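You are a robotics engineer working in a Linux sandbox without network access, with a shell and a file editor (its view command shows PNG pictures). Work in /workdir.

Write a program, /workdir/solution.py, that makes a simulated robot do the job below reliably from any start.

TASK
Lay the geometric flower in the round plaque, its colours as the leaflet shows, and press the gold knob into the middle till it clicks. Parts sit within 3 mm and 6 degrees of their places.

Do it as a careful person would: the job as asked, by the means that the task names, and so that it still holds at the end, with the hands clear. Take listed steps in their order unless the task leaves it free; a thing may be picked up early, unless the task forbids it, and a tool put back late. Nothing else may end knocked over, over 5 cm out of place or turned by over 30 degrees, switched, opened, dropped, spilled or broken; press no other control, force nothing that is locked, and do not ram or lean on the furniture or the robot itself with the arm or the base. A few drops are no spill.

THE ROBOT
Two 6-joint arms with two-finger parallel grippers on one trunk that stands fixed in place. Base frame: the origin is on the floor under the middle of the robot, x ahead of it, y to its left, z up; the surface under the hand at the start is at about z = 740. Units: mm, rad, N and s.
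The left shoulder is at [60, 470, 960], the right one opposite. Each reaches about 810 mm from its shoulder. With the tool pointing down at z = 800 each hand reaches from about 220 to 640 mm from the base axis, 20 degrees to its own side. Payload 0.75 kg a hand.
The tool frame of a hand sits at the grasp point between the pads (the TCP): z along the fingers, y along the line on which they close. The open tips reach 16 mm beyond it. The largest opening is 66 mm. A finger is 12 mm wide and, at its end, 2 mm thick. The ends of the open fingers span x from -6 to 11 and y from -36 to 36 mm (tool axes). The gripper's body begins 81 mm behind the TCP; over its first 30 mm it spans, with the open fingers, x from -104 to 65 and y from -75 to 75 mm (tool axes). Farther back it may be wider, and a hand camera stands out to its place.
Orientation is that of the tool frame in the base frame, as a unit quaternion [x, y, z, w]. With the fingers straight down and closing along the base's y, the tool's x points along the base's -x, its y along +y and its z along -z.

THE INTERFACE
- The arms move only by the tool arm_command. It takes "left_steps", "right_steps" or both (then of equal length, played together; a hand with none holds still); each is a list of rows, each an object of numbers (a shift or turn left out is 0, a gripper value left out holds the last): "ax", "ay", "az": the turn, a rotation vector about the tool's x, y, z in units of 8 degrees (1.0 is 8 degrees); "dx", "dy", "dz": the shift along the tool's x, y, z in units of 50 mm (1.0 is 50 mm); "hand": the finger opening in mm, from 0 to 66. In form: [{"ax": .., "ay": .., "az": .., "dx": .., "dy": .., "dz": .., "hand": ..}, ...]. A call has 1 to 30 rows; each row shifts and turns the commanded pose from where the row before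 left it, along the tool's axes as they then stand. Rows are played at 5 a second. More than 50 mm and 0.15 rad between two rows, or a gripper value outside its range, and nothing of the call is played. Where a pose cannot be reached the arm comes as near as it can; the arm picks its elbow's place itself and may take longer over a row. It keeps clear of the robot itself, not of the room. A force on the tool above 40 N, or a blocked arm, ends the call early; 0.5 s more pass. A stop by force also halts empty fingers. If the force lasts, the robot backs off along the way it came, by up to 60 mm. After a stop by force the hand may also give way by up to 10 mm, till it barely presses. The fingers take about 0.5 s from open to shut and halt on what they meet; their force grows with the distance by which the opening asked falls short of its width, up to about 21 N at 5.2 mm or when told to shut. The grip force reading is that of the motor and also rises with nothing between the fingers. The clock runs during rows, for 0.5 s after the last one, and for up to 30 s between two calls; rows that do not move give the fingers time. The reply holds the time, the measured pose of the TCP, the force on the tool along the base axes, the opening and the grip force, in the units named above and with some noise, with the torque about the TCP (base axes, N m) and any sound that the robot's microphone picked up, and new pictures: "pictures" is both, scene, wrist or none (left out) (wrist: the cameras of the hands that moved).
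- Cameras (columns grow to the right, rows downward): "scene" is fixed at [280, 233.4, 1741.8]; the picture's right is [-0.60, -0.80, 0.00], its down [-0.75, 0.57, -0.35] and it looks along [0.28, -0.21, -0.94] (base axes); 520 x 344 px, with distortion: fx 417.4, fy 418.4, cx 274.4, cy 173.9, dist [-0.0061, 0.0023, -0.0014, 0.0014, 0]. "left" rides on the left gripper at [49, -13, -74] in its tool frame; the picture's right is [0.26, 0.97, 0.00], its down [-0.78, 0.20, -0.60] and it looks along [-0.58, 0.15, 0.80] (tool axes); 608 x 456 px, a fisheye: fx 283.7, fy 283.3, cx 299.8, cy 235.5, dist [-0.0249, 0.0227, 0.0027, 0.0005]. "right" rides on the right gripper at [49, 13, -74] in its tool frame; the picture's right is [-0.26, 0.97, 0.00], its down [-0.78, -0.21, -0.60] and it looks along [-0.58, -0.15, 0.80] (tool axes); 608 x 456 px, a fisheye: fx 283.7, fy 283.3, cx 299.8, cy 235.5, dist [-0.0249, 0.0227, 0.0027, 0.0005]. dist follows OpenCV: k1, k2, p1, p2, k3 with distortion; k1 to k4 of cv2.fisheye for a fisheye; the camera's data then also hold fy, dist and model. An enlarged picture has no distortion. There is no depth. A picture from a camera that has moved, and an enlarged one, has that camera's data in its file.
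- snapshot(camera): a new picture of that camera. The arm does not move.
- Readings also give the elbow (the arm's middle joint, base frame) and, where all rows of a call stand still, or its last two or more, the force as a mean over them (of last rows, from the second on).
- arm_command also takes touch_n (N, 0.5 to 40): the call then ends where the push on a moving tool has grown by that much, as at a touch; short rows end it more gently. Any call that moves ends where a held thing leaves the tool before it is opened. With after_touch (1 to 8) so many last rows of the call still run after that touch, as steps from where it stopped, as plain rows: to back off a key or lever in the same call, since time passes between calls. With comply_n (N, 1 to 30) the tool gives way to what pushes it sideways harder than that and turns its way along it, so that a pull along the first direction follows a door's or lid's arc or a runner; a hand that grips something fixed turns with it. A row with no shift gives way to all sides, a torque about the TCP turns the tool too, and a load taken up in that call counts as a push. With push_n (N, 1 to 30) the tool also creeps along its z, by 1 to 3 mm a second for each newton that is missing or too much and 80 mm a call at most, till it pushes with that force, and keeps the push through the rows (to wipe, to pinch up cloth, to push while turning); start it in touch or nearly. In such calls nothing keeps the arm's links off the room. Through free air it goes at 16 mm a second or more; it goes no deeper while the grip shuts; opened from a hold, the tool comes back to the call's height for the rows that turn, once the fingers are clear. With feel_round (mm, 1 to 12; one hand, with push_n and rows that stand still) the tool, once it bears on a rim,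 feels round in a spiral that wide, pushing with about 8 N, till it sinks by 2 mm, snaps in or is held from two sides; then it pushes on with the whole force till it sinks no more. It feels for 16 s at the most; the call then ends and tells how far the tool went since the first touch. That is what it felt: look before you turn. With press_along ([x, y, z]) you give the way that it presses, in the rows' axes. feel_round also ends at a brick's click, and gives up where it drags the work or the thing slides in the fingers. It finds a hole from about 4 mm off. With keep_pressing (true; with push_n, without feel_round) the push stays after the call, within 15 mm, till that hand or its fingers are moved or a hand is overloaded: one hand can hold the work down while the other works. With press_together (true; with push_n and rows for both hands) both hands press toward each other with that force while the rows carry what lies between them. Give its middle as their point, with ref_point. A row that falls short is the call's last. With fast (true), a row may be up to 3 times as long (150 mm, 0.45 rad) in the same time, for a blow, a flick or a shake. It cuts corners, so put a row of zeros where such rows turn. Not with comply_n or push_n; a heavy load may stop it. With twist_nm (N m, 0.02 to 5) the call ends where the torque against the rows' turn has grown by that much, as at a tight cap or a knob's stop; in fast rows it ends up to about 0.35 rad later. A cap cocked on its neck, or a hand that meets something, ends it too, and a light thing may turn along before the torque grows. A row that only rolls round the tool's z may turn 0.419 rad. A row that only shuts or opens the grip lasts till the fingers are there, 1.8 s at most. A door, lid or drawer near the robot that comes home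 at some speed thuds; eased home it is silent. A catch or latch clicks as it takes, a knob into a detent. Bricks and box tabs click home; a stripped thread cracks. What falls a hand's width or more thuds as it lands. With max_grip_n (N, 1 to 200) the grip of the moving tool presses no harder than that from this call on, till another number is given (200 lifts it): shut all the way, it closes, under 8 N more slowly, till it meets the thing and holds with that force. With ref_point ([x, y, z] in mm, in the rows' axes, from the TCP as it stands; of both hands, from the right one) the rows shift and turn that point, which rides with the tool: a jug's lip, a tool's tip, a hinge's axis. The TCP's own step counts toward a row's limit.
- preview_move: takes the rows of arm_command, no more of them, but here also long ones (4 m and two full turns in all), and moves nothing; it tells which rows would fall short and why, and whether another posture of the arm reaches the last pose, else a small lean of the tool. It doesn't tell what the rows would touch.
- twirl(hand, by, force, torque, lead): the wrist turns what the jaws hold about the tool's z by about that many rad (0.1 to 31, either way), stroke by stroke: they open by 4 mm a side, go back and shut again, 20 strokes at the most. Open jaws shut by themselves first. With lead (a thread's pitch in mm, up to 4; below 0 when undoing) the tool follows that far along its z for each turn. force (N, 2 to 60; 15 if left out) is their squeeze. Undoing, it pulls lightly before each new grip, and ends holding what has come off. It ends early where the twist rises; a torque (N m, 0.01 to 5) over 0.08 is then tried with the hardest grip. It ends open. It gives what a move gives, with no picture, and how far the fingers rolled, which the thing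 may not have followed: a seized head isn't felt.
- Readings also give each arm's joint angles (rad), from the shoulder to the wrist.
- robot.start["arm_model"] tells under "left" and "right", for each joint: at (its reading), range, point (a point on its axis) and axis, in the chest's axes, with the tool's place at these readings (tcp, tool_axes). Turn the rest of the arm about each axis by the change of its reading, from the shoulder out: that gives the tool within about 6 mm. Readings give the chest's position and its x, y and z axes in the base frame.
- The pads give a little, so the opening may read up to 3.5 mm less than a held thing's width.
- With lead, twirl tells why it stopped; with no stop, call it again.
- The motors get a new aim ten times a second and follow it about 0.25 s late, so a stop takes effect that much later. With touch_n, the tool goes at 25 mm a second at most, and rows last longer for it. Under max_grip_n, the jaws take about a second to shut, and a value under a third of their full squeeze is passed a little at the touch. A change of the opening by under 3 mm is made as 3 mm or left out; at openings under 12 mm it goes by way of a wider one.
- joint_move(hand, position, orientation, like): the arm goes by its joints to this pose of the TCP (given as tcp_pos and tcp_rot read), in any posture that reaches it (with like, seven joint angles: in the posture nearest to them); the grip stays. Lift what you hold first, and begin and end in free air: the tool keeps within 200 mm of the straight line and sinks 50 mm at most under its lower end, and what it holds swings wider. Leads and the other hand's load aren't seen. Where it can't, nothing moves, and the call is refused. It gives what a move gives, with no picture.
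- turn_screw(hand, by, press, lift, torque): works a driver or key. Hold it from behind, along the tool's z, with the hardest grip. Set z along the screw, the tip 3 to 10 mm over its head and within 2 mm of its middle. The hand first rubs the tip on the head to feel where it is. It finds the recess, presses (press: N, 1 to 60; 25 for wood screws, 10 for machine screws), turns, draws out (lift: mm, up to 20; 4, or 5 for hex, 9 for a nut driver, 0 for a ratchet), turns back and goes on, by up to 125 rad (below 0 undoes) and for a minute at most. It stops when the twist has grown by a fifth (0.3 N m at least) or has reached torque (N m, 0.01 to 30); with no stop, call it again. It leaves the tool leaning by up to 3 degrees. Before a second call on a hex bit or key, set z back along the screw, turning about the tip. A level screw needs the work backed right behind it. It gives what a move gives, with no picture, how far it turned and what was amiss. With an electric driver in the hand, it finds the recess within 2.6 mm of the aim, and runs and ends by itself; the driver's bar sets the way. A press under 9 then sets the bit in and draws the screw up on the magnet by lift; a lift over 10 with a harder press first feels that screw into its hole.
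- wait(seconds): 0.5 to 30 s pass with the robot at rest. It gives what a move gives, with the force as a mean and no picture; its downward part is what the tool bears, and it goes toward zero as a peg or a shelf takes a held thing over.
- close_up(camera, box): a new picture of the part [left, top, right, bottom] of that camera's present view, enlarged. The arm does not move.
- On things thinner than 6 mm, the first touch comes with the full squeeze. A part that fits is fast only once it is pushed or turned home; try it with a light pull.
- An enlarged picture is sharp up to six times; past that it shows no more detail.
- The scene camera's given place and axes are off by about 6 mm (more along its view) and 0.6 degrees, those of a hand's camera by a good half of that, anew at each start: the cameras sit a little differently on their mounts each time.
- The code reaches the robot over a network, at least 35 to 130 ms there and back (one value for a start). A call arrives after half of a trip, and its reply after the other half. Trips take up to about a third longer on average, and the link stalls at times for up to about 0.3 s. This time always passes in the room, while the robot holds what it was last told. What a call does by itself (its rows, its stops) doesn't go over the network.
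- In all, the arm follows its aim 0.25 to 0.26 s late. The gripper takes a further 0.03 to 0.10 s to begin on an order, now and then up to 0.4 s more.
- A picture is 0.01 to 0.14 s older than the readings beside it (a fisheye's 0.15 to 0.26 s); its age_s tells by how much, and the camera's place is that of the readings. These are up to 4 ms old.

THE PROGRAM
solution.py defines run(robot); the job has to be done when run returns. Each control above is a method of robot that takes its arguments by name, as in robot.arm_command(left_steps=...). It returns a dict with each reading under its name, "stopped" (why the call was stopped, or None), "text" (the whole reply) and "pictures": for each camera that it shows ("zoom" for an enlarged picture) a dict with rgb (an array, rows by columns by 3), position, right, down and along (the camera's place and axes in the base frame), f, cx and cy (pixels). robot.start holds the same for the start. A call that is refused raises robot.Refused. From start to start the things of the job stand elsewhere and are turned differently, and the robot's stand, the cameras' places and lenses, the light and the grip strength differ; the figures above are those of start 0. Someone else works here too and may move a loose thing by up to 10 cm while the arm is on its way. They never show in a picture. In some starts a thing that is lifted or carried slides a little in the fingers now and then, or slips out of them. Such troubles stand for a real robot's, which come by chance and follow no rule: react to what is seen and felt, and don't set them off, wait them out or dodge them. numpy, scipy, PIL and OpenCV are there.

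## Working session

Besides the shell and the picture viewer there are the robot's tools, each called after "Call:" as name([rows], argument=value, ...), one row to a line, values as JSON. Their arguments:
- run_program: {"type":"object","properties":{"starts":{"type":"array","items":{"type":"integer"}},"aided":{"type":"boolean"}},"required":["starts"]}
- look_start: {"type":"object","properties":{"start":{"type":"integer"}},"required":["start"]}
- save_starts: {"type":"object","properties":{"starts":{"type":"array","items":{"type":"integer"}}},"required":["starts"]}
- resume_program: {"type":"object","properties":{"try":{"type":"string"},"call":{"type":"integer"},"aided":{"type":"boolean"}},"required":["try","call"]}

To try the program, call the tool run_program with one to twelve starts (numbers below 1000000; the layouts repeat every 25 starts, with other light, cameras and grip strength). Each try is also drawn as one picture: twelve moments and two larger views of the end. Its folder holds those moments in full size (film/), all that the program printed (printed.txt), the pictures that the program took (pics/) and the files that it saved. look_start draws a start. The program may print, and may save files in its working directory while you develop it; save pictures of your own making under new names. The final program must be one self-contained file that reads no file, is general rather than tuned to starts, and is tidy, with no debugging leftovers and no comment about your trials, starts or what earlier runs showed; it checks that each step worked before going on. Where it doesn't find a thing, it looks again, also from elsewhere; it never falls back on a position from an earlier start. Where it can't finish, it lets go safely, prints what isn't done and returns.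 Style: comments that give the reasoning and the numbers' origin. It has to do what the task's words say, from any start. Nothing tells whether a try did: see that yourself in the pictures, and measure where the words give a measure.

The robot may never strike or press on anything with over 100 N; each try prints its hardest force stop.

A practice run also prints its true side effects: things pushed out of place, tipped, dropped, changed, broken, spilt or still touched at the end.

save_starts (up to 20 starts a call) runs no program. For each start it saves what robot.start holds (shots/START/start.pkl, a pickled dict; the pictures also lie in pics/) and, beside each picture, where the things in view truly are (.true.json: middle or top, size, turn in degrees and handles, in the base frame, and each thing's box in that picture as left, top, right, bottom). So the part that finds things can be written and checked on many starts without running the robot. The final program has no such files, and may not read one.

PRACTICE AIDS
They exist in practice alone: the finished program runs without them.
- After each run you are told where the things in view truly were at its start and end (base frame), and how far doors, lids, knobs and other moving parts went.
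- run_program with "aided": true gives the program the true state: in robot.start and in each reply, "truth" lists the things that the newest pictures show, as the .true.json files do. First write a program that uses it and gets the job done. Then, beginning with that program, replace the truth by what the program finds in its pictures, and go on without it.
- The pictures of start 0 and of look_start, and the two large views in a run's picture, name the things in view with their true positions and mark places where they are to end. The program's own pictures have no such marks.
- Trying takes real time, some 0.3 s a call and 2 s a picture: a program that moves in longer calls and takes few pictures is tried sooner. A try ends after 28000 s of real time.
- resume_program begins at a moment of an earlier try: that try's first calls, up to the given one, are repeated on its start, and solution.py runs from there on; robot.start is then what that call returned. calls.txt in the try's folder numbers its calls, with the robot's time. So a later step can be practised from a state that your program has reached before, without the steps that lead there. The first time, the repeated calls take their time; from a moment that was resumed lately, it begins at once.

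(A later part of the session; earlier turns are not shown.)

```bash
cd /workdir/dev; cat src/10_geom.py src/20_shapes.py src/50_arm.py
```

```text
"""Lay the geometric flower in the round plaque as the leaflet shows, and press the gold knob home.

The plan:
1. Fold the arms away; find the plaque, the parts and the leaflet's colours with the fixed camera.
2. Calibrate each arm on the plaque. The readings are off by millimetres and degrees, and a pocket leaves 0.5 mm.
3. Draw the plaque to where the arms reach all of its pockets from above.
4. Lay each part: find it again from close by, take it, measure it in the fingers and the plaque under it,
   slip it into its pocket point first, let go, and look whether it lies there.
5. Press the knob till its click is heard, and push the plaque back to where it was.
After any trouble the hands are freed and the whole table is looked over again.

Units are mm, rad and N; poses are in the base frame unless another one is named.
"""
import functools
import itertools
import math
import re

import cv2
import numpy as np
from scipy.optimize import least_squares
from scipy.spatial.transform import Rotation

# ---------------------------------------------------------------- Geometry and pictures

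EX, EY, EZ = np.eye(3)


def unit(v):
    return v / np.linalg.norm(v, axis=-1, keepdims=True)


def apart(a, b):
    """Distance as seen from above."""
    return np.linalg.norm(a[:2] - b[:2])


def turn(vector):
    """Rotation matrix of a rotation vector."""
    return cv2.Rodrigues(np.array(vector, float))[0]


def turn_vector(matrix):
    return Rotation.from_matrix(matrix).as_rotvec()


def swing(start, end):
    """The shortest rotation from one unit vector to another."""
    axis = np.cross(start, end)
    return turn(axis * math.atan2(np.linalg.norm(axis), start @ end) / (np.linalg.norm(axis) + 1e-12))


def wrap(angle, period=2 * math.pi):
    return (angle + period / 2) % period - period / 2


def heading(v):
    return math.atan2(v[1], v[0])


def level(angle):
    """Horizontal unit vector with this heading."""
    return np.array([math.cos(angle), math.sin(angle), 0.0])


class Pose:
    """A rigid transform: a @ b chains two, a(points) moves points."""

    def __init__(self, R=np.eye(3), p=(0, 0, 0)):
        self.R, self.p = np.array(R, float), np.array(p, float)

    @staticmethod
    def flat(x, y, z, yaw=0.0):
        return Pose(turn(EZ * yaw), (x, y, z))

    def __matmul__(self, other):
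        return Pose(self.R @ other.R, self.R @ other.p + self.p)

    def __call__(self, points):
        return np.asarray(points, float) @ self.R.T + self.p

    def inv(self):
        return Pose(self.R.T, -self.R.T @ self.p)

    def shifted(self, by):
        return Pose(self.R, self.p + by)

    @property
    def yaw(self):
        return heading(self.R[:, 0])

    @property
    def tilt(self):
        return math.acos(np.clip(self.R[2, 2], -1, 1))


class Picture:
    """A picture with its lens model; pose maps camera axes (right, down, along) to the base.

    white is the colour in which this camera shows white. A hand's picture also has the tool's pose, read and true.
    """

    def __init__(self, data, white=None):
        self.rgb, self.white, self.read, self.tool = data["rgb"], white, None, None
        u, _, vt = np.linalg.svd(np.array([data["right"], data["down"], data["along"]], float).T)
        self.pose = Pose(u @ vt, data["position"])
        self.focal = np.array([data["f"], data.get("fy", data["f"])], float)
        self.middle = np.array([data["cx"], data["cy"]], float)
        self.fisheye = data.get("model") == "fisheye"
        self.dist = np.array(data.get("dist", np.zeros(5)), float)

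    def pixels(self, points):
        """Pixels of points given in the camera's frame, by OpenCV's two lens models."""
        xy, z, k = points[..., :2], points[..., 2:], self.dist
        if self.fisheye:
            r = np.linalg.norm(xy, axis=-1, keepdims=True) + 1e-9
            t = np.arctan2(r, z)
            s = t * t
            xy = xy / r * t * (1 + s * (k[0] + s * (k[1] + s * (k[2] + s * k[3]))))
        else:
            xy = xy / np.maximum(z, 1e-3)
            if k.any():
                s = (xy * xy).sum(-1, keepdims=True)
                skew = np.array([k[3], k[2]])
                xy = xy * (1 + s * (k[0] + s * (k[1] + s * k[4])) + 2 * (xy @ skew)[..., None]) + s * skew
        return xy * self.focal + self.middle

    def sample(self, image, points):
        """Values of the image where a 2-d array of camera-frame points appears; 0 outside."""
        uv = np.clip(self.pixels(points), -9, 9999).astype(np.float32)
        return cv2.remap(image, uv[..., 0], uv[..., 1], cv2.INTER_LINEAR)


class TopView:
    """A picture redrawn, with pitch mm to a pixel, on the xy plane of a frame that is given in the camera's frame."""

    def __init__(self, picture, frame, xs, ys, pitch):
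        self.corner, self.pitch = np.array([xs[0], ys[0]], float), pitch
        x, y = np.meshgrid(np.arange(xs[0], xs[1], pitch), np.arange(ys[0], ys[1], pitch))
        self.xy = np.stack([x, y], -1)
        self.rgb = picture.sample(picture.rgb, frame(np.stack([x, y, 0 * x], -1))).astype(np.float32)

    def place(self, column, row):
        return self.corner + self.pitch * np.array([column, row])
# ---------------------------------------------------------------- The plaque

def mirrored(half):
    """Anticlockwise outline from its upper half, which starts and ends on the x axis."""
    half = np.array(half, float)
    return np.vstack([half, half[-2:0:-1] * [1, -1]])


def regular(radius, corners, phase=0.0):
    a = phase + np.arange(corners) * 2 * math.pi / corners
    return radius * np.c_[np.cos(a), np.sin(a)]


def edge_normals(outline):
    along = unit(np.roll(outline, -1, 0) - outline)
    return np.c_[along[:, 1], -along[:, 0]]


def grown(outline, by):
    """The outline with each edge moved outward."""
    n = edge_normals(outline)
    before = np.roll(n, 1, 0)
    return outline + by * (n + before) / (1 + (n * before).sum(1, keepdims=True))


def lifted(xy, z=0.0):
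    return np.c_[xy, np.full(len(xy), z)]


def along_edge(a, b, pitch, margin):
    """Points on a line, kept off its ends, where corners blur the edge."""
    length = np.linalg.norm(b - a)
    count = max(1, int((length - 2 * margin) / pitch) + 1)
    s = np.linspace(margin, length - margin, count) if count > 1 else np.array([length / 2])
    return a + s[:, None] * (b - a) / length


# The table's height is the task's. All other sizes are the kit's own, measured in enlarged pictures.
# The plaque's frame is in the middle of its top, with x through a slim pocket.
TABLE_Z = 740.0
PLAQUE_RADIUS, PLAQUE_HEIGHT, POCKET_DEPTH = 124.0, 22.0, 6.0
PLAQUE_Z = TABLE_Z + PLAQUE_HEIGHT
SLIM_POCKET = mirrored([(28.64, 0), (19.18, 8.45), (8.02, 13.01), (-8.02, 13.01), (-19.18, 8.45), (-28.64, 0)])
WIDE_POCKET = mirrored([(20.45, 0), (15.31, 11.26), (7.1, 18.44), (-7.1, 18.44), (-36.83, 0)])
KNOB_HOLE = regular(14.89, 12, math.pi / 12)
SLIM_RING, WIDE_RING = 51.52, 95.2
SIXTH = math.pi / 3
# Outline and place of six slim pockets, of six wide ones between and beyond them, and of the knob's hole.
POCKETS = ([(SLIM_POCKET, Pose.flat(*level(k * SIXTH) * SLIM_RING, k * SIXTH)) for k in range(6)]
           + [(WIDE_POCKET, Pose.flat(*level((k + .5) * SIXTH) * WIDE_RING, (k + .5) * SIXTH)) for k in range(6)]
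           + [(KNOB_HOLE, Pose())])
# ---------------------------------------------------------------- The arms

class Trouble(Exception):
    """A step did not go as planned."""


# A fit to a picture that shows something quite different can end in a numeric error; that is one more failed look.
FAULTS = (Trouble, ArithmeticError, LookupError, ValueError, cv2.error)


class Link:
    """The robot's controls, with an ear on every reply."""

    def __init__(self, robot):
        self.robot, self.start, self.clicks = robot, robot.start, 0

    def call(self, control, **arguments):
        try:
            reply = getattr(self.robot, control)(**arguments)
        except self.robot.Refused as refusal:
            raise Trouble(f"the robot refused a call: {refusal}") from refusal
        self.clicks += len(re.findall(r"heard:.*(?:snap|click)", reply["text"]))
        return reply

    def picture(self, camera, box, white):
        if box is None:
            return Picture(self.call("snapshot", camera=camera)["pictures"][camera], white)
        return Picture(self.call("close_up", camera=camera, box=[int(v) for v in box])["pictures"]["zoom"], white)


POINTING_DOWN = np.diag([-1.0, 1.0, -1.0])
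FINGERTIP = np.array([0.0, 0.0, 16.0])
# Outer points of the hand in the tool's frame, from its data: the fingers' rails, the camera, the box opposite
# to it, and the wrist.
GRIPPER_BODY = np.array([(x, y * side, z) for side in (-1, 1) for x, y, z in (
    (25, 75, -81), (-25, 75, -81), (65, 25, -74), (-104, 30, -100), (40, 40, -160), (-40, 40, -160))])
# The robot does not let its hands into this corner before its own stand.
STAND_FRONT, STAND_TOP = 172.0, 875.0
# N mm per rad of each joint. At the tool they make 2.3 N/mm upward, 1 N/mm outward and only 0.3 N/mm sideways.
STIFFNESS = 1e3 * np.array([80, 330, 300, 30, 115, 30])
NO_FORCE = np.zeros(3)


def tip_corners(opening):
    """The corners of the fingers' ends in the tool's frame, from its data. A leaning hand touches with one of them."""
    return FINGERTIP + [(x, side * (opening / 2 + 2), 0) for x in (-6, 11) for side in (-1, 1)]


def tool_axes(yaw, fingers=-EZ):
    """Tool orientation with the fingers along a vector and the camera looking toward yaw."""
    return swing(-EZ, fingers) @ turn(EZ * yaw) @ POINTING_DOWN


def tool_yaw(R):
    return heading(-(swing(R[:, 2], -EZ) @ R)[:, 0])


class Arm:
    """One arm, with three poses of its tool: the aim that it was sent, the reading, and the true pose.

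    The reading differs from the aim by the joints' sag and friction, which steer makes up for. The true pose
    differs from the reading by errors: six joint offsets and a shift, then the camera's turn and shift on its mount.
    """

    def __init__(self, link, side):
        self.link, self.side = link, side
        start = link.start
        model = start["arm_model"][side]
        points = np.array(model["point"])
        self.shoulder = points[1] + start["chest position"]
        self.sign = np.sign(self.shoulder[1])
        self.upper, self.fore, self.hand = np.linalg.norm(np.diff([*points[[1, 3, 5]], model["tcp"]], axis=0), axis=1)
        upper_arm = unit(points[3] - points[1])
        self.lowest_elbow = math.asin(upper_arm[2]) - (model["range"][1][1] - model["at"][1])
        self.errors = np.zeros(15)
        self.white = self.load = None
        self.take(start)
        # slack tells, from -1 to 1, where in its band of friction each joint stands.
        self.aim, self.slack, self.sag = self.read, np.zeros(6), np.zeros(6)
        self.adrift = False  # whether the aim is known only roughly
        self.mount = self.read.inv() @ Picture(start["pictures"][side]).pose

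    def take(self, reply):
        self.read = Pose(Rotation.from_quat(reply[self.side + "_tcp_rot"]).as_matrix(), reply[self.side + "_tcp_pos"])
        self.width = reply[self.side + "_width"]
        self.force = np.array(reply[self.side + "_contact_force"])
        self.angles = reply[self.side + "_joint angles"]

    def wrist(self, pose):
        return pose.p - self.hand * pose.R[:, 2]

    def stretch(self, pose):
        return np.linalg.norm(self.wrist(pose) - self.shoulder)

    def bearing(self, point):
        return heading(np.asarray(point)[:2] - self.shoulder[:2])

    def roll(self, pose):
        return wrap(tool_yaw(pose.R) - self.bearing(self.wrist(pose)))

    def joints(self, pose):
        """A point and the direction of each joint's axis, with the elbow up."""
        wrist = self.wrist(pose)
        span = self.stretch(pose)
        out = (wrist - self.shoulder) / span
        across = unit(np.cross(EZ, out))
        along = min((span ** 2 + self.upper ** 2 - self.fore ** 2) / (2 * span), self.upper - 1)
        elbow = self.shoulder + along * out + math.sqrt(self.upper ** 2 - along ** 2) * np.cross(out, across)
        forearm, fingers = unit(wrist - elbow), pose.R[:, 2]
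        return [(self.shoulder, EZ), (self.shoulder, across), (elbow, across),
                (wrist, forearm), (wrist, unit(np.cross(forearm, fingers))), (wrist, fingers)]

    def reaches(self, pose, margin):
        """Whether the joints can bring the tool to this true pose; margin is an angle left to their stops."""
        read = self.reading(pose)
        if self.stretch(read) > self.upper + self.fore - 8 - 200 * margin or abs(self.roll(read)) > 2.9 - 3 * margin:
            return False
        body = read(GRIPPER_BODY)
        if ((body[:, 0] < STAND_FRONT) & (body[:, 2] < STAND_TOP)).any():
            return False
        _, (_, across), (elbow, _), (_, forearm), (_, wrist_axis), (_, fingers) = self.joints(read)
        bend = math.atan2(np.cross(forearm, fingers) @ across, forearm @ fingers)
        spin = heading(wrist_axis @ read.R[:, [1, 0]])
        # With the fingers in line with the forearm, two of the wrist's joints fall together.
        if not 0.2 + margin < bend < 2.0 or abs(spin) > 3.0 - 3 * margin:
            return False
        return math.asin((elbow[2] - self.shoulder[2]) / self.upper) > self.lowest_elbow + 0.01 + margin

    def reaching(self, point, yaw, margin, least=0.0):
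        """A tool pose at this point that leans outward no more than it has to; yaw None looks outward."""
        out = self.bearing(point)
        for lean in np.arange(least, 0.8, 0.035):
            fingers = math.sin(lean) * level(out) - math.cos(lean) * EZ
            pose = Pose(tool_axes(out if yaw is None else yaw, fingers), point)
            if self.reaches(pose, margin):
                return pose
        raise Trouble(f"a place is beyond the {self.side} arm's reach")

    def short_of(self, point):
        """The point, drawn in to where a leaning hand can still turn freely to look."""
        return point - level(self.bearing(point)) * max(0, apart(point, self.shoulder) - 705)

    def tips_at(self, point, yaw, margin):
        """The same, with the fingertips at the point."""
        pose = self.reaching(point + EZ * FINGERTIP[2], yaw, margin + 0.01)
        return pose.shifted(point - pose(FINGERTIP))

    def jacobian(self, read):
        return np.array([np.r_[np.cross(axis, read.p - point), axis] for point, axis in self.joints(read)]).T

    def joint_changes(self, start, end):
        """How far each joint turns from a pose to one nearby."""
        return np.linalg.solve(self.jacobian(start), np.r_[end.p - start.p, turn_vector(end.R @ start.R.T)])

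    def bent(self, read, angles):
        """The pose after each joint has turned by a small angle."""
        fix = Pose()
        for (point, axis), angle in zip(self.joints(read), angles):
            R = turn(axis * angle)
            fix = fix @ Pose(R, point - R @ point)
        return fix @ read

    def dead_band(self, read):
        """How far each joint trails its aim by friction; at the shoulder this grows with the arm's leverage."""
        return np.array([0.002, 2.8e-5 * apart(read.p, self.shoulder), 0.005, 0.002, 0.002, 0.002])

    def true(self, read, errors=None):
        errors = self.errors if errors is None else errors
        return self.bent(read, errors[:6]).shifted(errors[6:9])

    def reading(self, pose):
        read = pose
        for _ in range(3):
            read = read @ self.true(read).inv() @ pose
        return read

    def camera_mount(self, errors):
        return Pose(turn(errors[9:12]) @ self.mount.R, self.mount.p + errors[12:15])

    @property
    def pose(self):
        return self.true(self.read)

    @property
    def lag(self):
        return self.read.p - self.aim.p

    def route(self, start, end, step):
        """Poses on a straight line; the roll is blended against the arm's plane, so never through its stop."""
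        roll = self.roll(start)
        rolled = self.roll(end) - roll
        lean = turn_vector(swing(start.R[:, 2], end.R[:, 2]))
        swung = wrap(self.bearing(self.wrist(end)) - self.bearing(self.wrist(start))) + rolled
        count = math.ceil(max(1, np.linalg.norm(end.p - start.p) / step, math.hypot(swung, *lean) / 0.115))
        poses = []
        for s in np.arange(1, count + 1) / count:
            p, fingers = start.p + s * (end.p - start.p), turn(s * lean) @ start.R[:, 2]
            poses.append(Pose(tool_axes(self.bearing(p - self.hand * fingers) + roll + s * rolled, fingers), p))
        return poses

    def rows(self, aims):
        """Rows of arm_command that lead through these aims, one a row unless that passes 50 mm or 0.15 rad."""
        rows, last = [], self.aim
        for aim in aims:
            step = last.inv() @ aim
            spin = turn_vector(step.R)
            parts = math.ceil(max(1, np.linalg.norm(spin) / 0.145, np.linalg.norm(step.p) / 48))
            for k in range(parts):
                values = np.r_[turn(-spin * k / parts) @ step.p / 50, np.degrees(spin) / 8] / parts
                rows.append(dict(zip(("dx", "dy", "dz", "ax", "ay", "az"), map(float, values))))
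            last = aim
        return rows

    def move(self, pose, step=35, grip=None, rest=0):
        """Send the aim to a pose, for moves in free air where a centimetre does not matter."""
        play({self: self.route(self.aim, self.reading(pose), step)}, grip, rest)
        if rest:
            self.learn_sag(1)

    def steer(self, *poses, force=None, step=8, grip=None):
        """Bring the tool itself, not just its aim, through these poses; force is what it shall push with there.

        The force comes from the joints' own give, so the tool moves on by force / stiffness if nothing holds it.
        """
        reads, aims, slack = [self.read], [], self.slack
        for pose in poses:
            reads += self.route(reads[-1], self.reading(pose), step)
        for last, read in zip(reads, reads[1:]):
            # A joint that has to turn by more than a milliradian is dragged to the far side of its band.
            slack = np.clip(slack - self.joint_changes(last, read) / 0.001, -1, 1)
            bend = 0 if force is None else self.jacobian(read)[:3].T @ force / STIFFNESS
            aims.append(self.bent(read, bend - self.sag - slack * self.dead_band(read)))
        play({self: aims}, grip, rest=3)
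        keep('steer', side=self.side, goal=reads[-1], start=reads[0], read=self.read, aim=self.aim, force=force, stretch=self.stretch(reads[-1]), F=self.force)
        if force is None:
            self.learn_sag(0.6)

    def reset_aim(self):
        """Rows only add to the aim. A move by the joints, in free air, sets it to a known pose again."""
        here = self.read
        self.take(self.link.call("joint_move", hand=self.side, position=here.p.tolist(), like=list(self.angles),
                                 orientation=Rotation.from_matrix(here.R).as_quat().tolist()))
        self.aim, self.adrift = here, False

    def learn_sag(self, weight):
        """In free air, what friction does not explain of the lag is sag; 0.05 rad is more than any payload makes."""
        sag = self.joint_changes(self.aim, self.read) - self.slack * self.dead_band(self.read)
        self.sag += weight * (sag / max(1, abs(sag).max() / 0.05) - self.sag)

    def feel_down(self, most):
        """After a move downward, go on down till the hand stops following; False if it met nothing.

        The arm gives by 1 mm for 2.3 N, so steps of 4 mm end with a push of 6 to 15 N.
        A hand that is held back with less than 4 N only sticks in its joints' friction.
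        """
        for _ in range(math.ceil(most / 4)):
            height = self.read.p[2]
            play({self: [self.aim.shifted(-4 * EZ)]}, rest=3)
            note('feel', f1(height - self.read.p[2]), f1(self.force))
            if height - self.read.p[2] < 1.5 and self.force[2] > 4:
                return True
        return False

    def set_grip(self, width):
        play({self: []}, min(66, width), rest=2)

    def clasp(self):
        """Shut the fingers with 5 N, then with full force: at once, that would shoot away a part that they miss."""
        for force in (5, 200):
            play({self: []}, 0, rest=2, max_grip_n=force)

    def look(self, box=None):
        """A picture of the hand's camera; its pose is the true one as far as it is known."""
        picture = self.link.picture(self.side, box, self.white)
        picture.read = picture.pose @ self.mount.inv()
        picture.tool = self.true(picture.read)
        picture.pose = picture.tool @ self.camera_mount(self.errors)
        return picture


def play(moves, grip=None, rest=0, **options):
    """Send one arm or both through their aims; rest rows of standing still let them catch up."""
    rows = {arm: arm.rows(aims) for arm, aims in moves.items()}
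    count = max(map(len, rows.values())) + rest
    for arm_rows in rows.values():
        arm_rows += [{"dx": 0.0} for _ in range(count - len(arm_rows))]
        if grip is not None:
            arm_rows[0]["hand"] = float(grip)
    link, lags = next(iter(moves)).link, {arm: arm.lag for arm in moves}
    for k in range(0, count, 30):
        reply = link.call("arm_command", **{arm.side + "_steps": rows[arm][k:k + 30] for arm in moves}, **options)
        for arm in moves:
            arm.take(reply)
        if reply["stopped"] or "out of reach" in reply["text"]:
            # A stop sets the aim to where the hand is. A row that falls short leaves it about as far ahead as before.
            for arm in moves:
                arm.aim, arm.adrift = arm.read if reply["stopped"] else arm.read.shifted(-lags[arm]), True
            raise Trouble(reply["stopped"] or "a hand fell short of its way")
    for arm, aims in moves.items():
        for aim in aims:
            arm.slack = np.clip(arm.slack - arm.joint_changes(arm.aim, aim) / arm.dead_band(aim), -1, 1)
            arm.aim = aim
```

```bash
cd /workdir/dev; cat src/65_grasp.py src/70_job.py
```

```text
# ---------------------------------------------------------------- Ways to take a part and to put it in

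# The fingertips end this far over a part's bottom, so they stay 3.5 mm over the plaque when it is in its pocket.
TIP_HEIGHT = POCKET_DEPTH + 3.5
PAD = tip_corners(0).mean(0) - 5 * EZ  # the middle of what a pad then covers of the part, in the tool's frame
# Points of an open finger, from its pad outward: it tapers from 9 mm to 3 mm over its last 26 mm.
FINGER = np.array([(x, y, z) for x in (-7, 2, 11) for z, thick in ((16, 3), (8, 5), (0, 7), (-10, 9))
                   for y in (0, thick)], float)


def grasp_pose(flip, pitch):
    """The tool in a part's frame: pads in the middle of its flats, leaning along its length.

    A lean lowers a corner of the fingertips. They rise to make up for it, up to 3.5 mm under the part's top.
    """
    R = turn(EY * pitch) @ tool_axes(flip)
    dip = ((FINGERTIP - tip_corners(0)) @ R[2]).max()
    return Pose(R, [-R[0] @ PAD, 0, min(TIP_HEIGHT + dip, PART_HEIGHT - 3.5) - R[2] @ FINGERTIP])


def fingers_height(hold):
    """How far the fingertips' lowest corner is over a held part's bottom, and so how deep the part can be set."""
    return hold(tip_corners(0))[:, 2].min()


class Grasp:
    """A way to take a part: the tool in the part's frame as it comes, and once the pads have squared the part.

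    twist and roll are what the pads have to square; gap is the room beside each open finger.
    The cost is 0 for an upright, square grasp with 8 mm of room, and about 3 for one that is just tolerable.
    """

    def __init__(self, kind, flip, pitch, yaw, twist, roll, gap):
        self.key, self.lengthwise = (flip, pitch), yaw != 0 and not kind.round
        square = grasp_pose(flip, pitch)
        # A pointed end that misses the pad shoots the part away, so the pads reach 4 mm past the points.
        turned = Pose(turn(EZ * yaw)) @ square @ Pose(p=4 * EZ * self.lengthwise)
        self.hold = square if kind.round else turned
        self.can_seat = not self.lengthwise and fingers_height(square) > POCKET_DEPTH + 1
        extent = (lifted(kind.outline) @ turn(EZ * (yaw + twist)))[:, 1]
        self.opening = min(66.0, np.ptp(extent) + 2 * gap)
        middle = level(yaw + twist + math.pi / 2) * (extent.max() + extent.min()) / 2
        R = turn(EZ * (yaw + twist)) @ turn(EX * roll) @ square.R
        self.approach = Pose(R, turned(FINGERTIP) + middle - R @ FINGERTIP)
        self.cost = 3 * pitch ** 2 + 4 * abs(twist) + 7 * abs(roll) + 3 * self.lengthwise + 0.15 * (8 - gap)


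@functools.lru_cache(maxsize=None)
def all_grasps(kind):
    """Cheapest first. A petal turns square between closing pads from 20 degrees off.

    Its pointed ends give no such hold: taken lengthwise, it is only carried to a better place.
    """
    flips, pitches = (0, math.pi), np.radians(np.arange(-56, 57, 4))
    if kind is KNOB:
        # The camera is kept 25 degrees or more off the knob's axis, so that the rim shows how it is held.
        ways, flips, pitches = [(yaw, 0, 0) for yaw in np.arange(18) * math.pi / 9], (0,), pitches[pitches < 0.1]
    else:
        ways = ([(0, twist, roll) for twist in (0, -0.17, 0.17, -0.35, 0.35) for roll in (0, -0.17, 0.17)]
                + [(math.pi / 2, 0, roll) for roll in (0, -0.12, 0.12)])
    choices = itertools.product(flips, pitches, ways, (8, 4.5))
    return sorted((Grasp(kind, flip, pitch, *way, gap) for flip, pitch, way, gap in choices), key=lambda g: g.cost)


def body_is_clear(tool, top):
    return tool(GRIPPER_BODY)[:, 2].min() > top


def body_keeps_off(tool, plaque, parts):
    """Whether the hand's body, where it is too low to pass over them, stays beside the plaque and these parts."""
    body = tool(GRIPPER_BODY)
    return all(apart(point, plaque.p) > PLAQUE_RADIUS + 30 and all(apart(point, pose.p) > 60 for _, pose in parts)
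               for point in body[body[:, 2] < PLAQUE_Z + 20])


def finger_room(tool, opening, parts):
    """Least sideways distance between the open fingers and these parts."""
    points = tool(np.vstack([(FINGER + [0, opening / 2, 0]) * [1, side, 1] for side in (-1, 1)]))
    room = 99.0
    for kind, pose in parts:
        local = pose.inv()(points)
        local = local[local[:, 2] < kind.height + 4]
        room = ((local[:, None, :2] - kind.outline) * kind.normals).sum(2).max(1).min(initial=room)
    return room


class Seat:
    """A part's way into a pocket: pointed end first, like a foot into a shoe. nose is that end's side of x.

    The pocket leaves 0.5 mm a side, and the arm comes to rest about 1 mm from where it is sent. But held
    back by 4 mm, a dipped point has over 2 mm of room a side; pushed forward, it is centred by the pocket's
    corner, and as the part comes level its sides follow.
    """

    def __init__(self, kind, index, yaw, nose):
        self.index, self.nose = index, nose
        self.place = POCKETS[index][1] @ Pose.flat(0, 0, 0, yaw)
        self.length = (kind.outline[:, 0] * nose).max()
        # With the point 4.5 mm deep, the part's widest place then meets the rim.
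        self.tilt = min(0.15, 4.5 / (self.length + 5))
        self.back = 3.0 if kind.round else 4.0

    def pose(self, tilt, back, depth):
        """The part in the plaque's frame, with these shares of the tilt and the way back, and its point so deep."""
        point = [self.nose * (self.length - self.back * back), 0, -depth]
        tipped = Pose(turn(EY * self.nose * self.tilt * tilt), point)
        return self.place @ tipped @ Pose(p=[-self.nose * self.length, 0, 0])


def all_seats(kind, index):
    """The knob may go in at each sixth of a turn: the fingers then stand between the petals' points."""
    if kind.turns == 1:
        return [Seat(kind, index, 0, -1)]
    turns = 6 if kind is KNOB else 2
    return [Seat(kind, index, k * 2 * math.pi / turns, nose) for k in range(turns) for nose in (-1, 1)]


def strain(arm, tool):
    """The cost of a nearly straight elbow, with which the arm follows its aim badly."""
    return 0.02 * max(0, arm.stretch(tool) - 570)


def best_seat(arm, plaque, seats, hold):
    """The seat that a part, held like this, can be brought into with the hand most upright; or None."""
    best, least = None, math.inf
    for seat in seats:
        tools = [plaque @ seat.pose(*stage) @ hold for stage in ((1, 1, 3), (0, 0, POCKET_DEPTH))]
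        cost = max(math.pi - tool.tilt + strain(arm, tool) for tool in tools) + 0.05 * abs(arm.roll(tools[1]))
        if cost < least and all(body_is_clear(tool, PLAQUE_Z + 20) and arm.reaches(tool, 0.06) for tool in tools):
            best, least = seat, cost
    return best


def choose_grasp(arm, kind, pose, others, plaque, seats):
    """The cheapest grasp, whether it leads straight into a seat (else the part is laid down nearer), and its cost."""
    leads, best = {}, (None, False, 99.0)
    neighbours = [(other, place) for other, place in others if apart(place.p, pose.p) < 90]
    for grasp in all_grasps(kind):
        if grasp.cost >= best[2]:
            break
        tool = pose @ grasp.approach
        if not (body_is_clear(tool, BOARD_Z + 7) and arm.reaches(tool, 0.01)):
            continue
        # The last 15 mm of reach take the shoulder near its stop, or the hand's body below the parts' tops.
        easy = body_is_clear(tool, TABLE_Z + 28) and arm.reaches(tool, 0.03)
        if not body_keeps_off(tool, plaque, [] if easy else others):
            continue
        if grasp.can_seat and grasp.key not in leads:
            leads[grasp.key] = best_seat(arm, plaque, seats, grasp.hold) is not None
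        direct = grasp.can_seat and leads[grasp.key]
        squeeze = max(0, 4 - finger_room(tool, grasp.opening, neighbours))
        cost = grasp.cost + 3 * (not direct) + 3 * (not easy) + strain(arm, tool) + 0.6 * squeeze
        if cost < best[2]:
            best = grasp, direct, cost
    return best
# ---------------------------------------------------------------- What is known of the table

# At this height of the fingertips, a held part passes 13 mm over one that lies loose on the plaque.
CARRY_Z = PLAQUE_Z + 38
# A hand can grasp up to 735 mm from its shoulder, and the view from above is some 15 mm off.
# What shows beyond that is print on the leaflet.
GRASP_REACH = 750


def raised(pose, z):
    """A tool pose moved straight up or down so that its fingertips are at this height."""
    return pose.shifted(EZ * (z - pose(FINGERTIP)[2]))


class Table:
    """The arms, the cameras, and what is known of the things on the table."""

    def __init__(self, robot):
        self.link = Link(robot)
        self.arms = self.left, self.right = Arm(self.link, "left"), Arm(self.link, "right")
        self.scene = SceneCamera(self.link)
        self.parked = {}  # arm: which of its parking poses it is in
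        self.plaque = self.home = self.goal = None  # where the plaque is, was found, and is worked on
        self.pattern = []  # the kind of part that belongs in each pocket
        self.seated = set()  # the pockets in which the right part has been seen
        self.unsure = set()  # the pockets that a hand's camera has yet to look at
        self.clicks_before_knob = math.inf
        self.loose, self.wood = [], np.zeros((0, 2))
        self.missed = []  # places from which a part could not be taken
        self.draws, self.drawn = 0, 0  # how often the plaque was to be drawn in, and was
        self.stale = True  # whether things may have moved since the last look from above

    @property
    def clicked(self):
        """Whether a click was heard since the knob came to its hole."""
        return self.link.clicks > self.clicks_before_knob

    def pocket(self, index):
        return self.plaque @ POCKETS[index][1]

    def open_pockets(self, kind):
        return [k for k, wanted in enumerate(self.pattern) if wanted is kind and k not in self.seated]

    def is_laid(self, pose):
        return any(apart(pose.p, self.pocket(k).p) < SAME_PLACE / 2 for k in self.seated)

    def known_parts(self):
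        return self.loose + [(self.pattern[k].sunk, self.pocket(k)) for k in self.seated]

    def support(self, point):
        """Height of what a loose part lies on, to within 6 mm."""
        return PLAQUE_Z - 2 if apart(point, self.plaque.p) < PLAQUE_RADIUS else BOARD_Z

    def other(self, arm):
        return self.right if arm is self.left else self.left

    def nearest_arm(self, point):
        return min(self.arms, key=lambda arm: apart(point, arm.shoulder))

    def distance(self, point):
        return apart(point, self.nearest_arm(point).shoulder)

    def lift(self, arm):
        if arm.pose(FINGERTIP)[2] < CARRY_Z - 4:
            arm.steer(raised(arm.pose, CARRY_Z), step=12)

    def let_go(self, arm):
        """Take the load off the arm, so that it doesn't spring aside, open a little, and rise."""
        if arm.pose(FINGERTIP)[2] < CARRY_Z - 4:
            arm.steer(arm.pose, force=NO_FORCE)
        if arm.width > 5:
            arm.set_grip(arm.width + 7)
        arm.load = None
        self.lift(arm)

    def park(self, arm, choice=0):
        if self.parked.get(arm) == choice:
            return
        self.lift(arm)
        home = parking_poses(arm, self.scene.whole.pose.p)[choice]
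        # Never lower than the start on the way: beside the table there may be furniture.
        above = home.shifted(EZ * max(0, arm.aim.p[2] - home.p[2]))
        play({arm: arm.route(arm.aim, above, 45) + [home]}, grip=66, rest=2)
        self.parked[arm] = choice
        if arm.adrift:
            arm.reset_aim()
            play({arm: arm.route(arm.aim, home, 45)}, rest=2)

    def fold(self):
        for arm in self.arms:
            if arm not in self.parked:
                self.park(arm)

    def unpark(self, arm):
        """Come forward high over the table's edge, clear of the robot's stand."""
        if self.parked.pop(arm, None) is not None:
            point = np.array([380, 0.6 * arm.shoulder[1], TABLE_Z + 200])
            arm.move(Pose(tool_axes(arm.bearing(point)), point), step=45, rest=2)

    def use(self, arm):
        """Clear the way for this arm."""
        self.park(self.other(arm))
        self.unpark(arm)
        return arm

    def travel(self, arm, pose, grip=None):
        """Over everything on the table to a point above this pose."""
        self.lift(arm)
        arm.steer(raised(pose, max(pose(FINGERTIP)[2], CARRY_Z)), step=35, grip=grip)

    def lookouts(self):
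        """Pictures from high above the table by the hands' cameras, for what the scene camera misses."""
        for arm in self.arms:
            for x, y in ((340, 110), (430, 330), (330, 290)):
                self.lift(self.use(arm))
                arm.move(arm.reaching(np.array([x, y * arm.sign, TABLE_Z + 210]), 0.0, 0.06), grip=66, rest=3)
                yield arm.look()

    def find_plaque(self):
        """The plaque and a picture of it: from above with the arms folded in several ways, else by a hand's camera."""
        yaw = self.plaque.yaw if self.plaque else 0.0
        for choice in range(4):
            for arm in self.arms:
                self.park(arm, choice)
            found = self.scene.plaque(yaw, self.seated)
            if found:
                return found
        for picture in self.lookouts():
            middle = Pose.flat(np.mean(WORK_X), picture.pose.p[1], PLAQUE_Z, yaw)
            seen = see_plaque(picture, middle, (np.ptp(WORK_X) / 2,), self.seated)
            if seen:
                picture.pose = flattened(seen) @ seen.inv() @ picture.pose
                self.fold()
                if self.scene.white is None:
                    self.scene.white = grout_white(self.scene.look(), flattened(seen))
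                return flattened(seen), picture
        raise Trouble("the plaque is not in sight")

    def survey(self):
        """Fold the arms away, find the plaque and the loose parts, and check the laid ones."""
        self.plaque, picture = self.find_plaque()
        self.wood, parts = self.scene.wood(self.plaque), self.scene.parts()
        # A folded arm may hide a pocket, so a laid part counts as gone only once a hand's camera misses it too.
        self.unsure |= {k for k in self.seated if not lies_in(picture, self.pattern[k], self.pocket(k))}
        note('UNSURE', self.unsure)
        for k in sorted(self.unsure, key=lambda k: self.pocket(k).p[1]):
            self.check_pocket(self.nearest_arm(self.pocket(k).p), k)
        self.fold()
        self.loose = []
        self.add_loose(parts, self.scene.whole.pose.p)
        self.stale = False

    def holds(self, arm, index):
        """Whether a pocket has its part. A look slantwise and across its length shows an end left on the rim."""
        kind, place = self.pattern[index], self.pocket(index)
        if kind is KNOB and self.clicked:
            return True
        bearing = arm.bearing(place.p)
        yaw = bearing + wrap(place.yaw + math.pi / 2 - bearing, math.pi)
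        above = arm.short_of(place.p - 45 * level(yaw) + EZ * (CARRY_Z - PLAQUE_Z))
        self.travel(self.use(arm), arm.tips_at(above, yaw, 0.03), 66)
        picture = arm.look()
        place = self.see_plaque(picture) @ POCKETS[index][1]
        # With one side on the hole's rim, the knob leans by 12 degrees or more.
        askew = kind.round and (place.inv() @ measure_part(picture, kind.sunk, place)[0]).tilt > 0.12
        note('askew', askew)
        return not askew and lies_in(picture, kind, place)

    def check_pocket(self, arm, index):
        if self.holds(arm, index):
            self.seated.add(index)
        else:
            self.seated.discard(index)
        self.unsure.discard(index)

    def align(self):
        """The shift that both arms' errors share is the scene camera's own, and is put right there."""
        shift = np.r_[np.mean([arm.errors[6:8] for arm in self.arms], 0), 0]
        note('ALIGN', f1(shift))
        for arm in self.arms:
            arm.errors[6:9] -= shift
        self.scene.fix, self.stale = self.scene.fix.shifted(-shift), True

    def add_loose(self, parts, eye):
        """Note parts that were spotted as if on a board. On the plaque they are 15 mm higher, so nearer to the eye."""
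        for kind, pose in parts:
            view = eye - pose(EZ * kind.height / 2)
            higher = pose.shifted(view * 15 / view[2])
            if apart(higher.p, self.plaque.p) < PLAQUE_RADIUS:
                pose = higher
            known = self.is_laid(pose) or any(apart(pose.p, other.p) < SAME_PLACE for _, other in self.loose)
            if not known and self.distance(pose.p) < GRASP_REACH:
                self.loose.append((kind, pose))

    def measure(self, picture, kind, rough):
        """A petal on the plaque may have fallen into a pocket; what then shows of it fits clearly better."""
        pose, share = measure_part(picture, kind, rough)
        if not kind.round and self.support(rough.p) > BOARD_Z:
            upper, upper_share = measure_part(picture, kind.sunk, rough.shifted(EZ * POCKET_DEPTH))
            if upper_share > share + 0.1:
                return upper @ Pose(p=-EZ * POCKET_DEPTH), upper_share
        return pose, share

    def find(self, picture, kind, rough, reach):
        """The pose of a part that lies on its bottom within reach of a rough pose, by a hand's picture; or None.

        A right fit agrees on three quarters of the edge or more, a wrong one on less than half.
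        """
        xs, ys = (rough.p[k] + np.array([-reach - 40, reach + 40]) for k in (0, 1))
        spotted = [pose for other, pose, _ in spot_parts(picture, kind.colour, xs, ys, self.support(rough.p))
                   if other is kind]
        best, most, enough = None, 0.55, 0.78 if kind.round else 0.87
        for pose in [rough] + sorted(spotted, key=lambda pose: apart(pose.p, rough.p)):
            # A fit that began far off may stop half way; a second one from there ends it.
            for _ in range(1 if kind.round else 2):
                # A part that was found where it was expected is not given up for a clearer one beside it.
                limit = SAME_PLACE if best and most > 0.7 else reach
                if most < enough and apart(pose.p, rough.p) < min(reach, limit):
                    pose, share = self.measure(picture, kind, pose)
                    note('find', kind.name, f1(pose.p), f1(eul(pose)), f2(share))
                    # A free tilt lets a wrong fit match more edge, so it has to show more.
                    share -= 0.17 * (pose.tilt > 0.06)
                    if share > most and pose.tilt < 0.6 and not self.is_laid(pose):
                        best, most = pose, share
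        keep('find', pic=picture, name=kind.name, rough=rough, best=best, share=most)
        return best

    def see_plaque(self, picture):
        """The plaque as this hand's picture has it. Used as it is, it cancels what is left of the arm's errors."""
        plaque = see_plaque(picture, self.plaque, (0, 25), self.seated)
        if plaque is None:
            keep('noplaque', pic=picture, plaque=self.plaque, seated=list(self.seated))
            raise Trouble("the plaque is not where it was seen")
        self.plaque = flattened(plaque)
        return plaque
```

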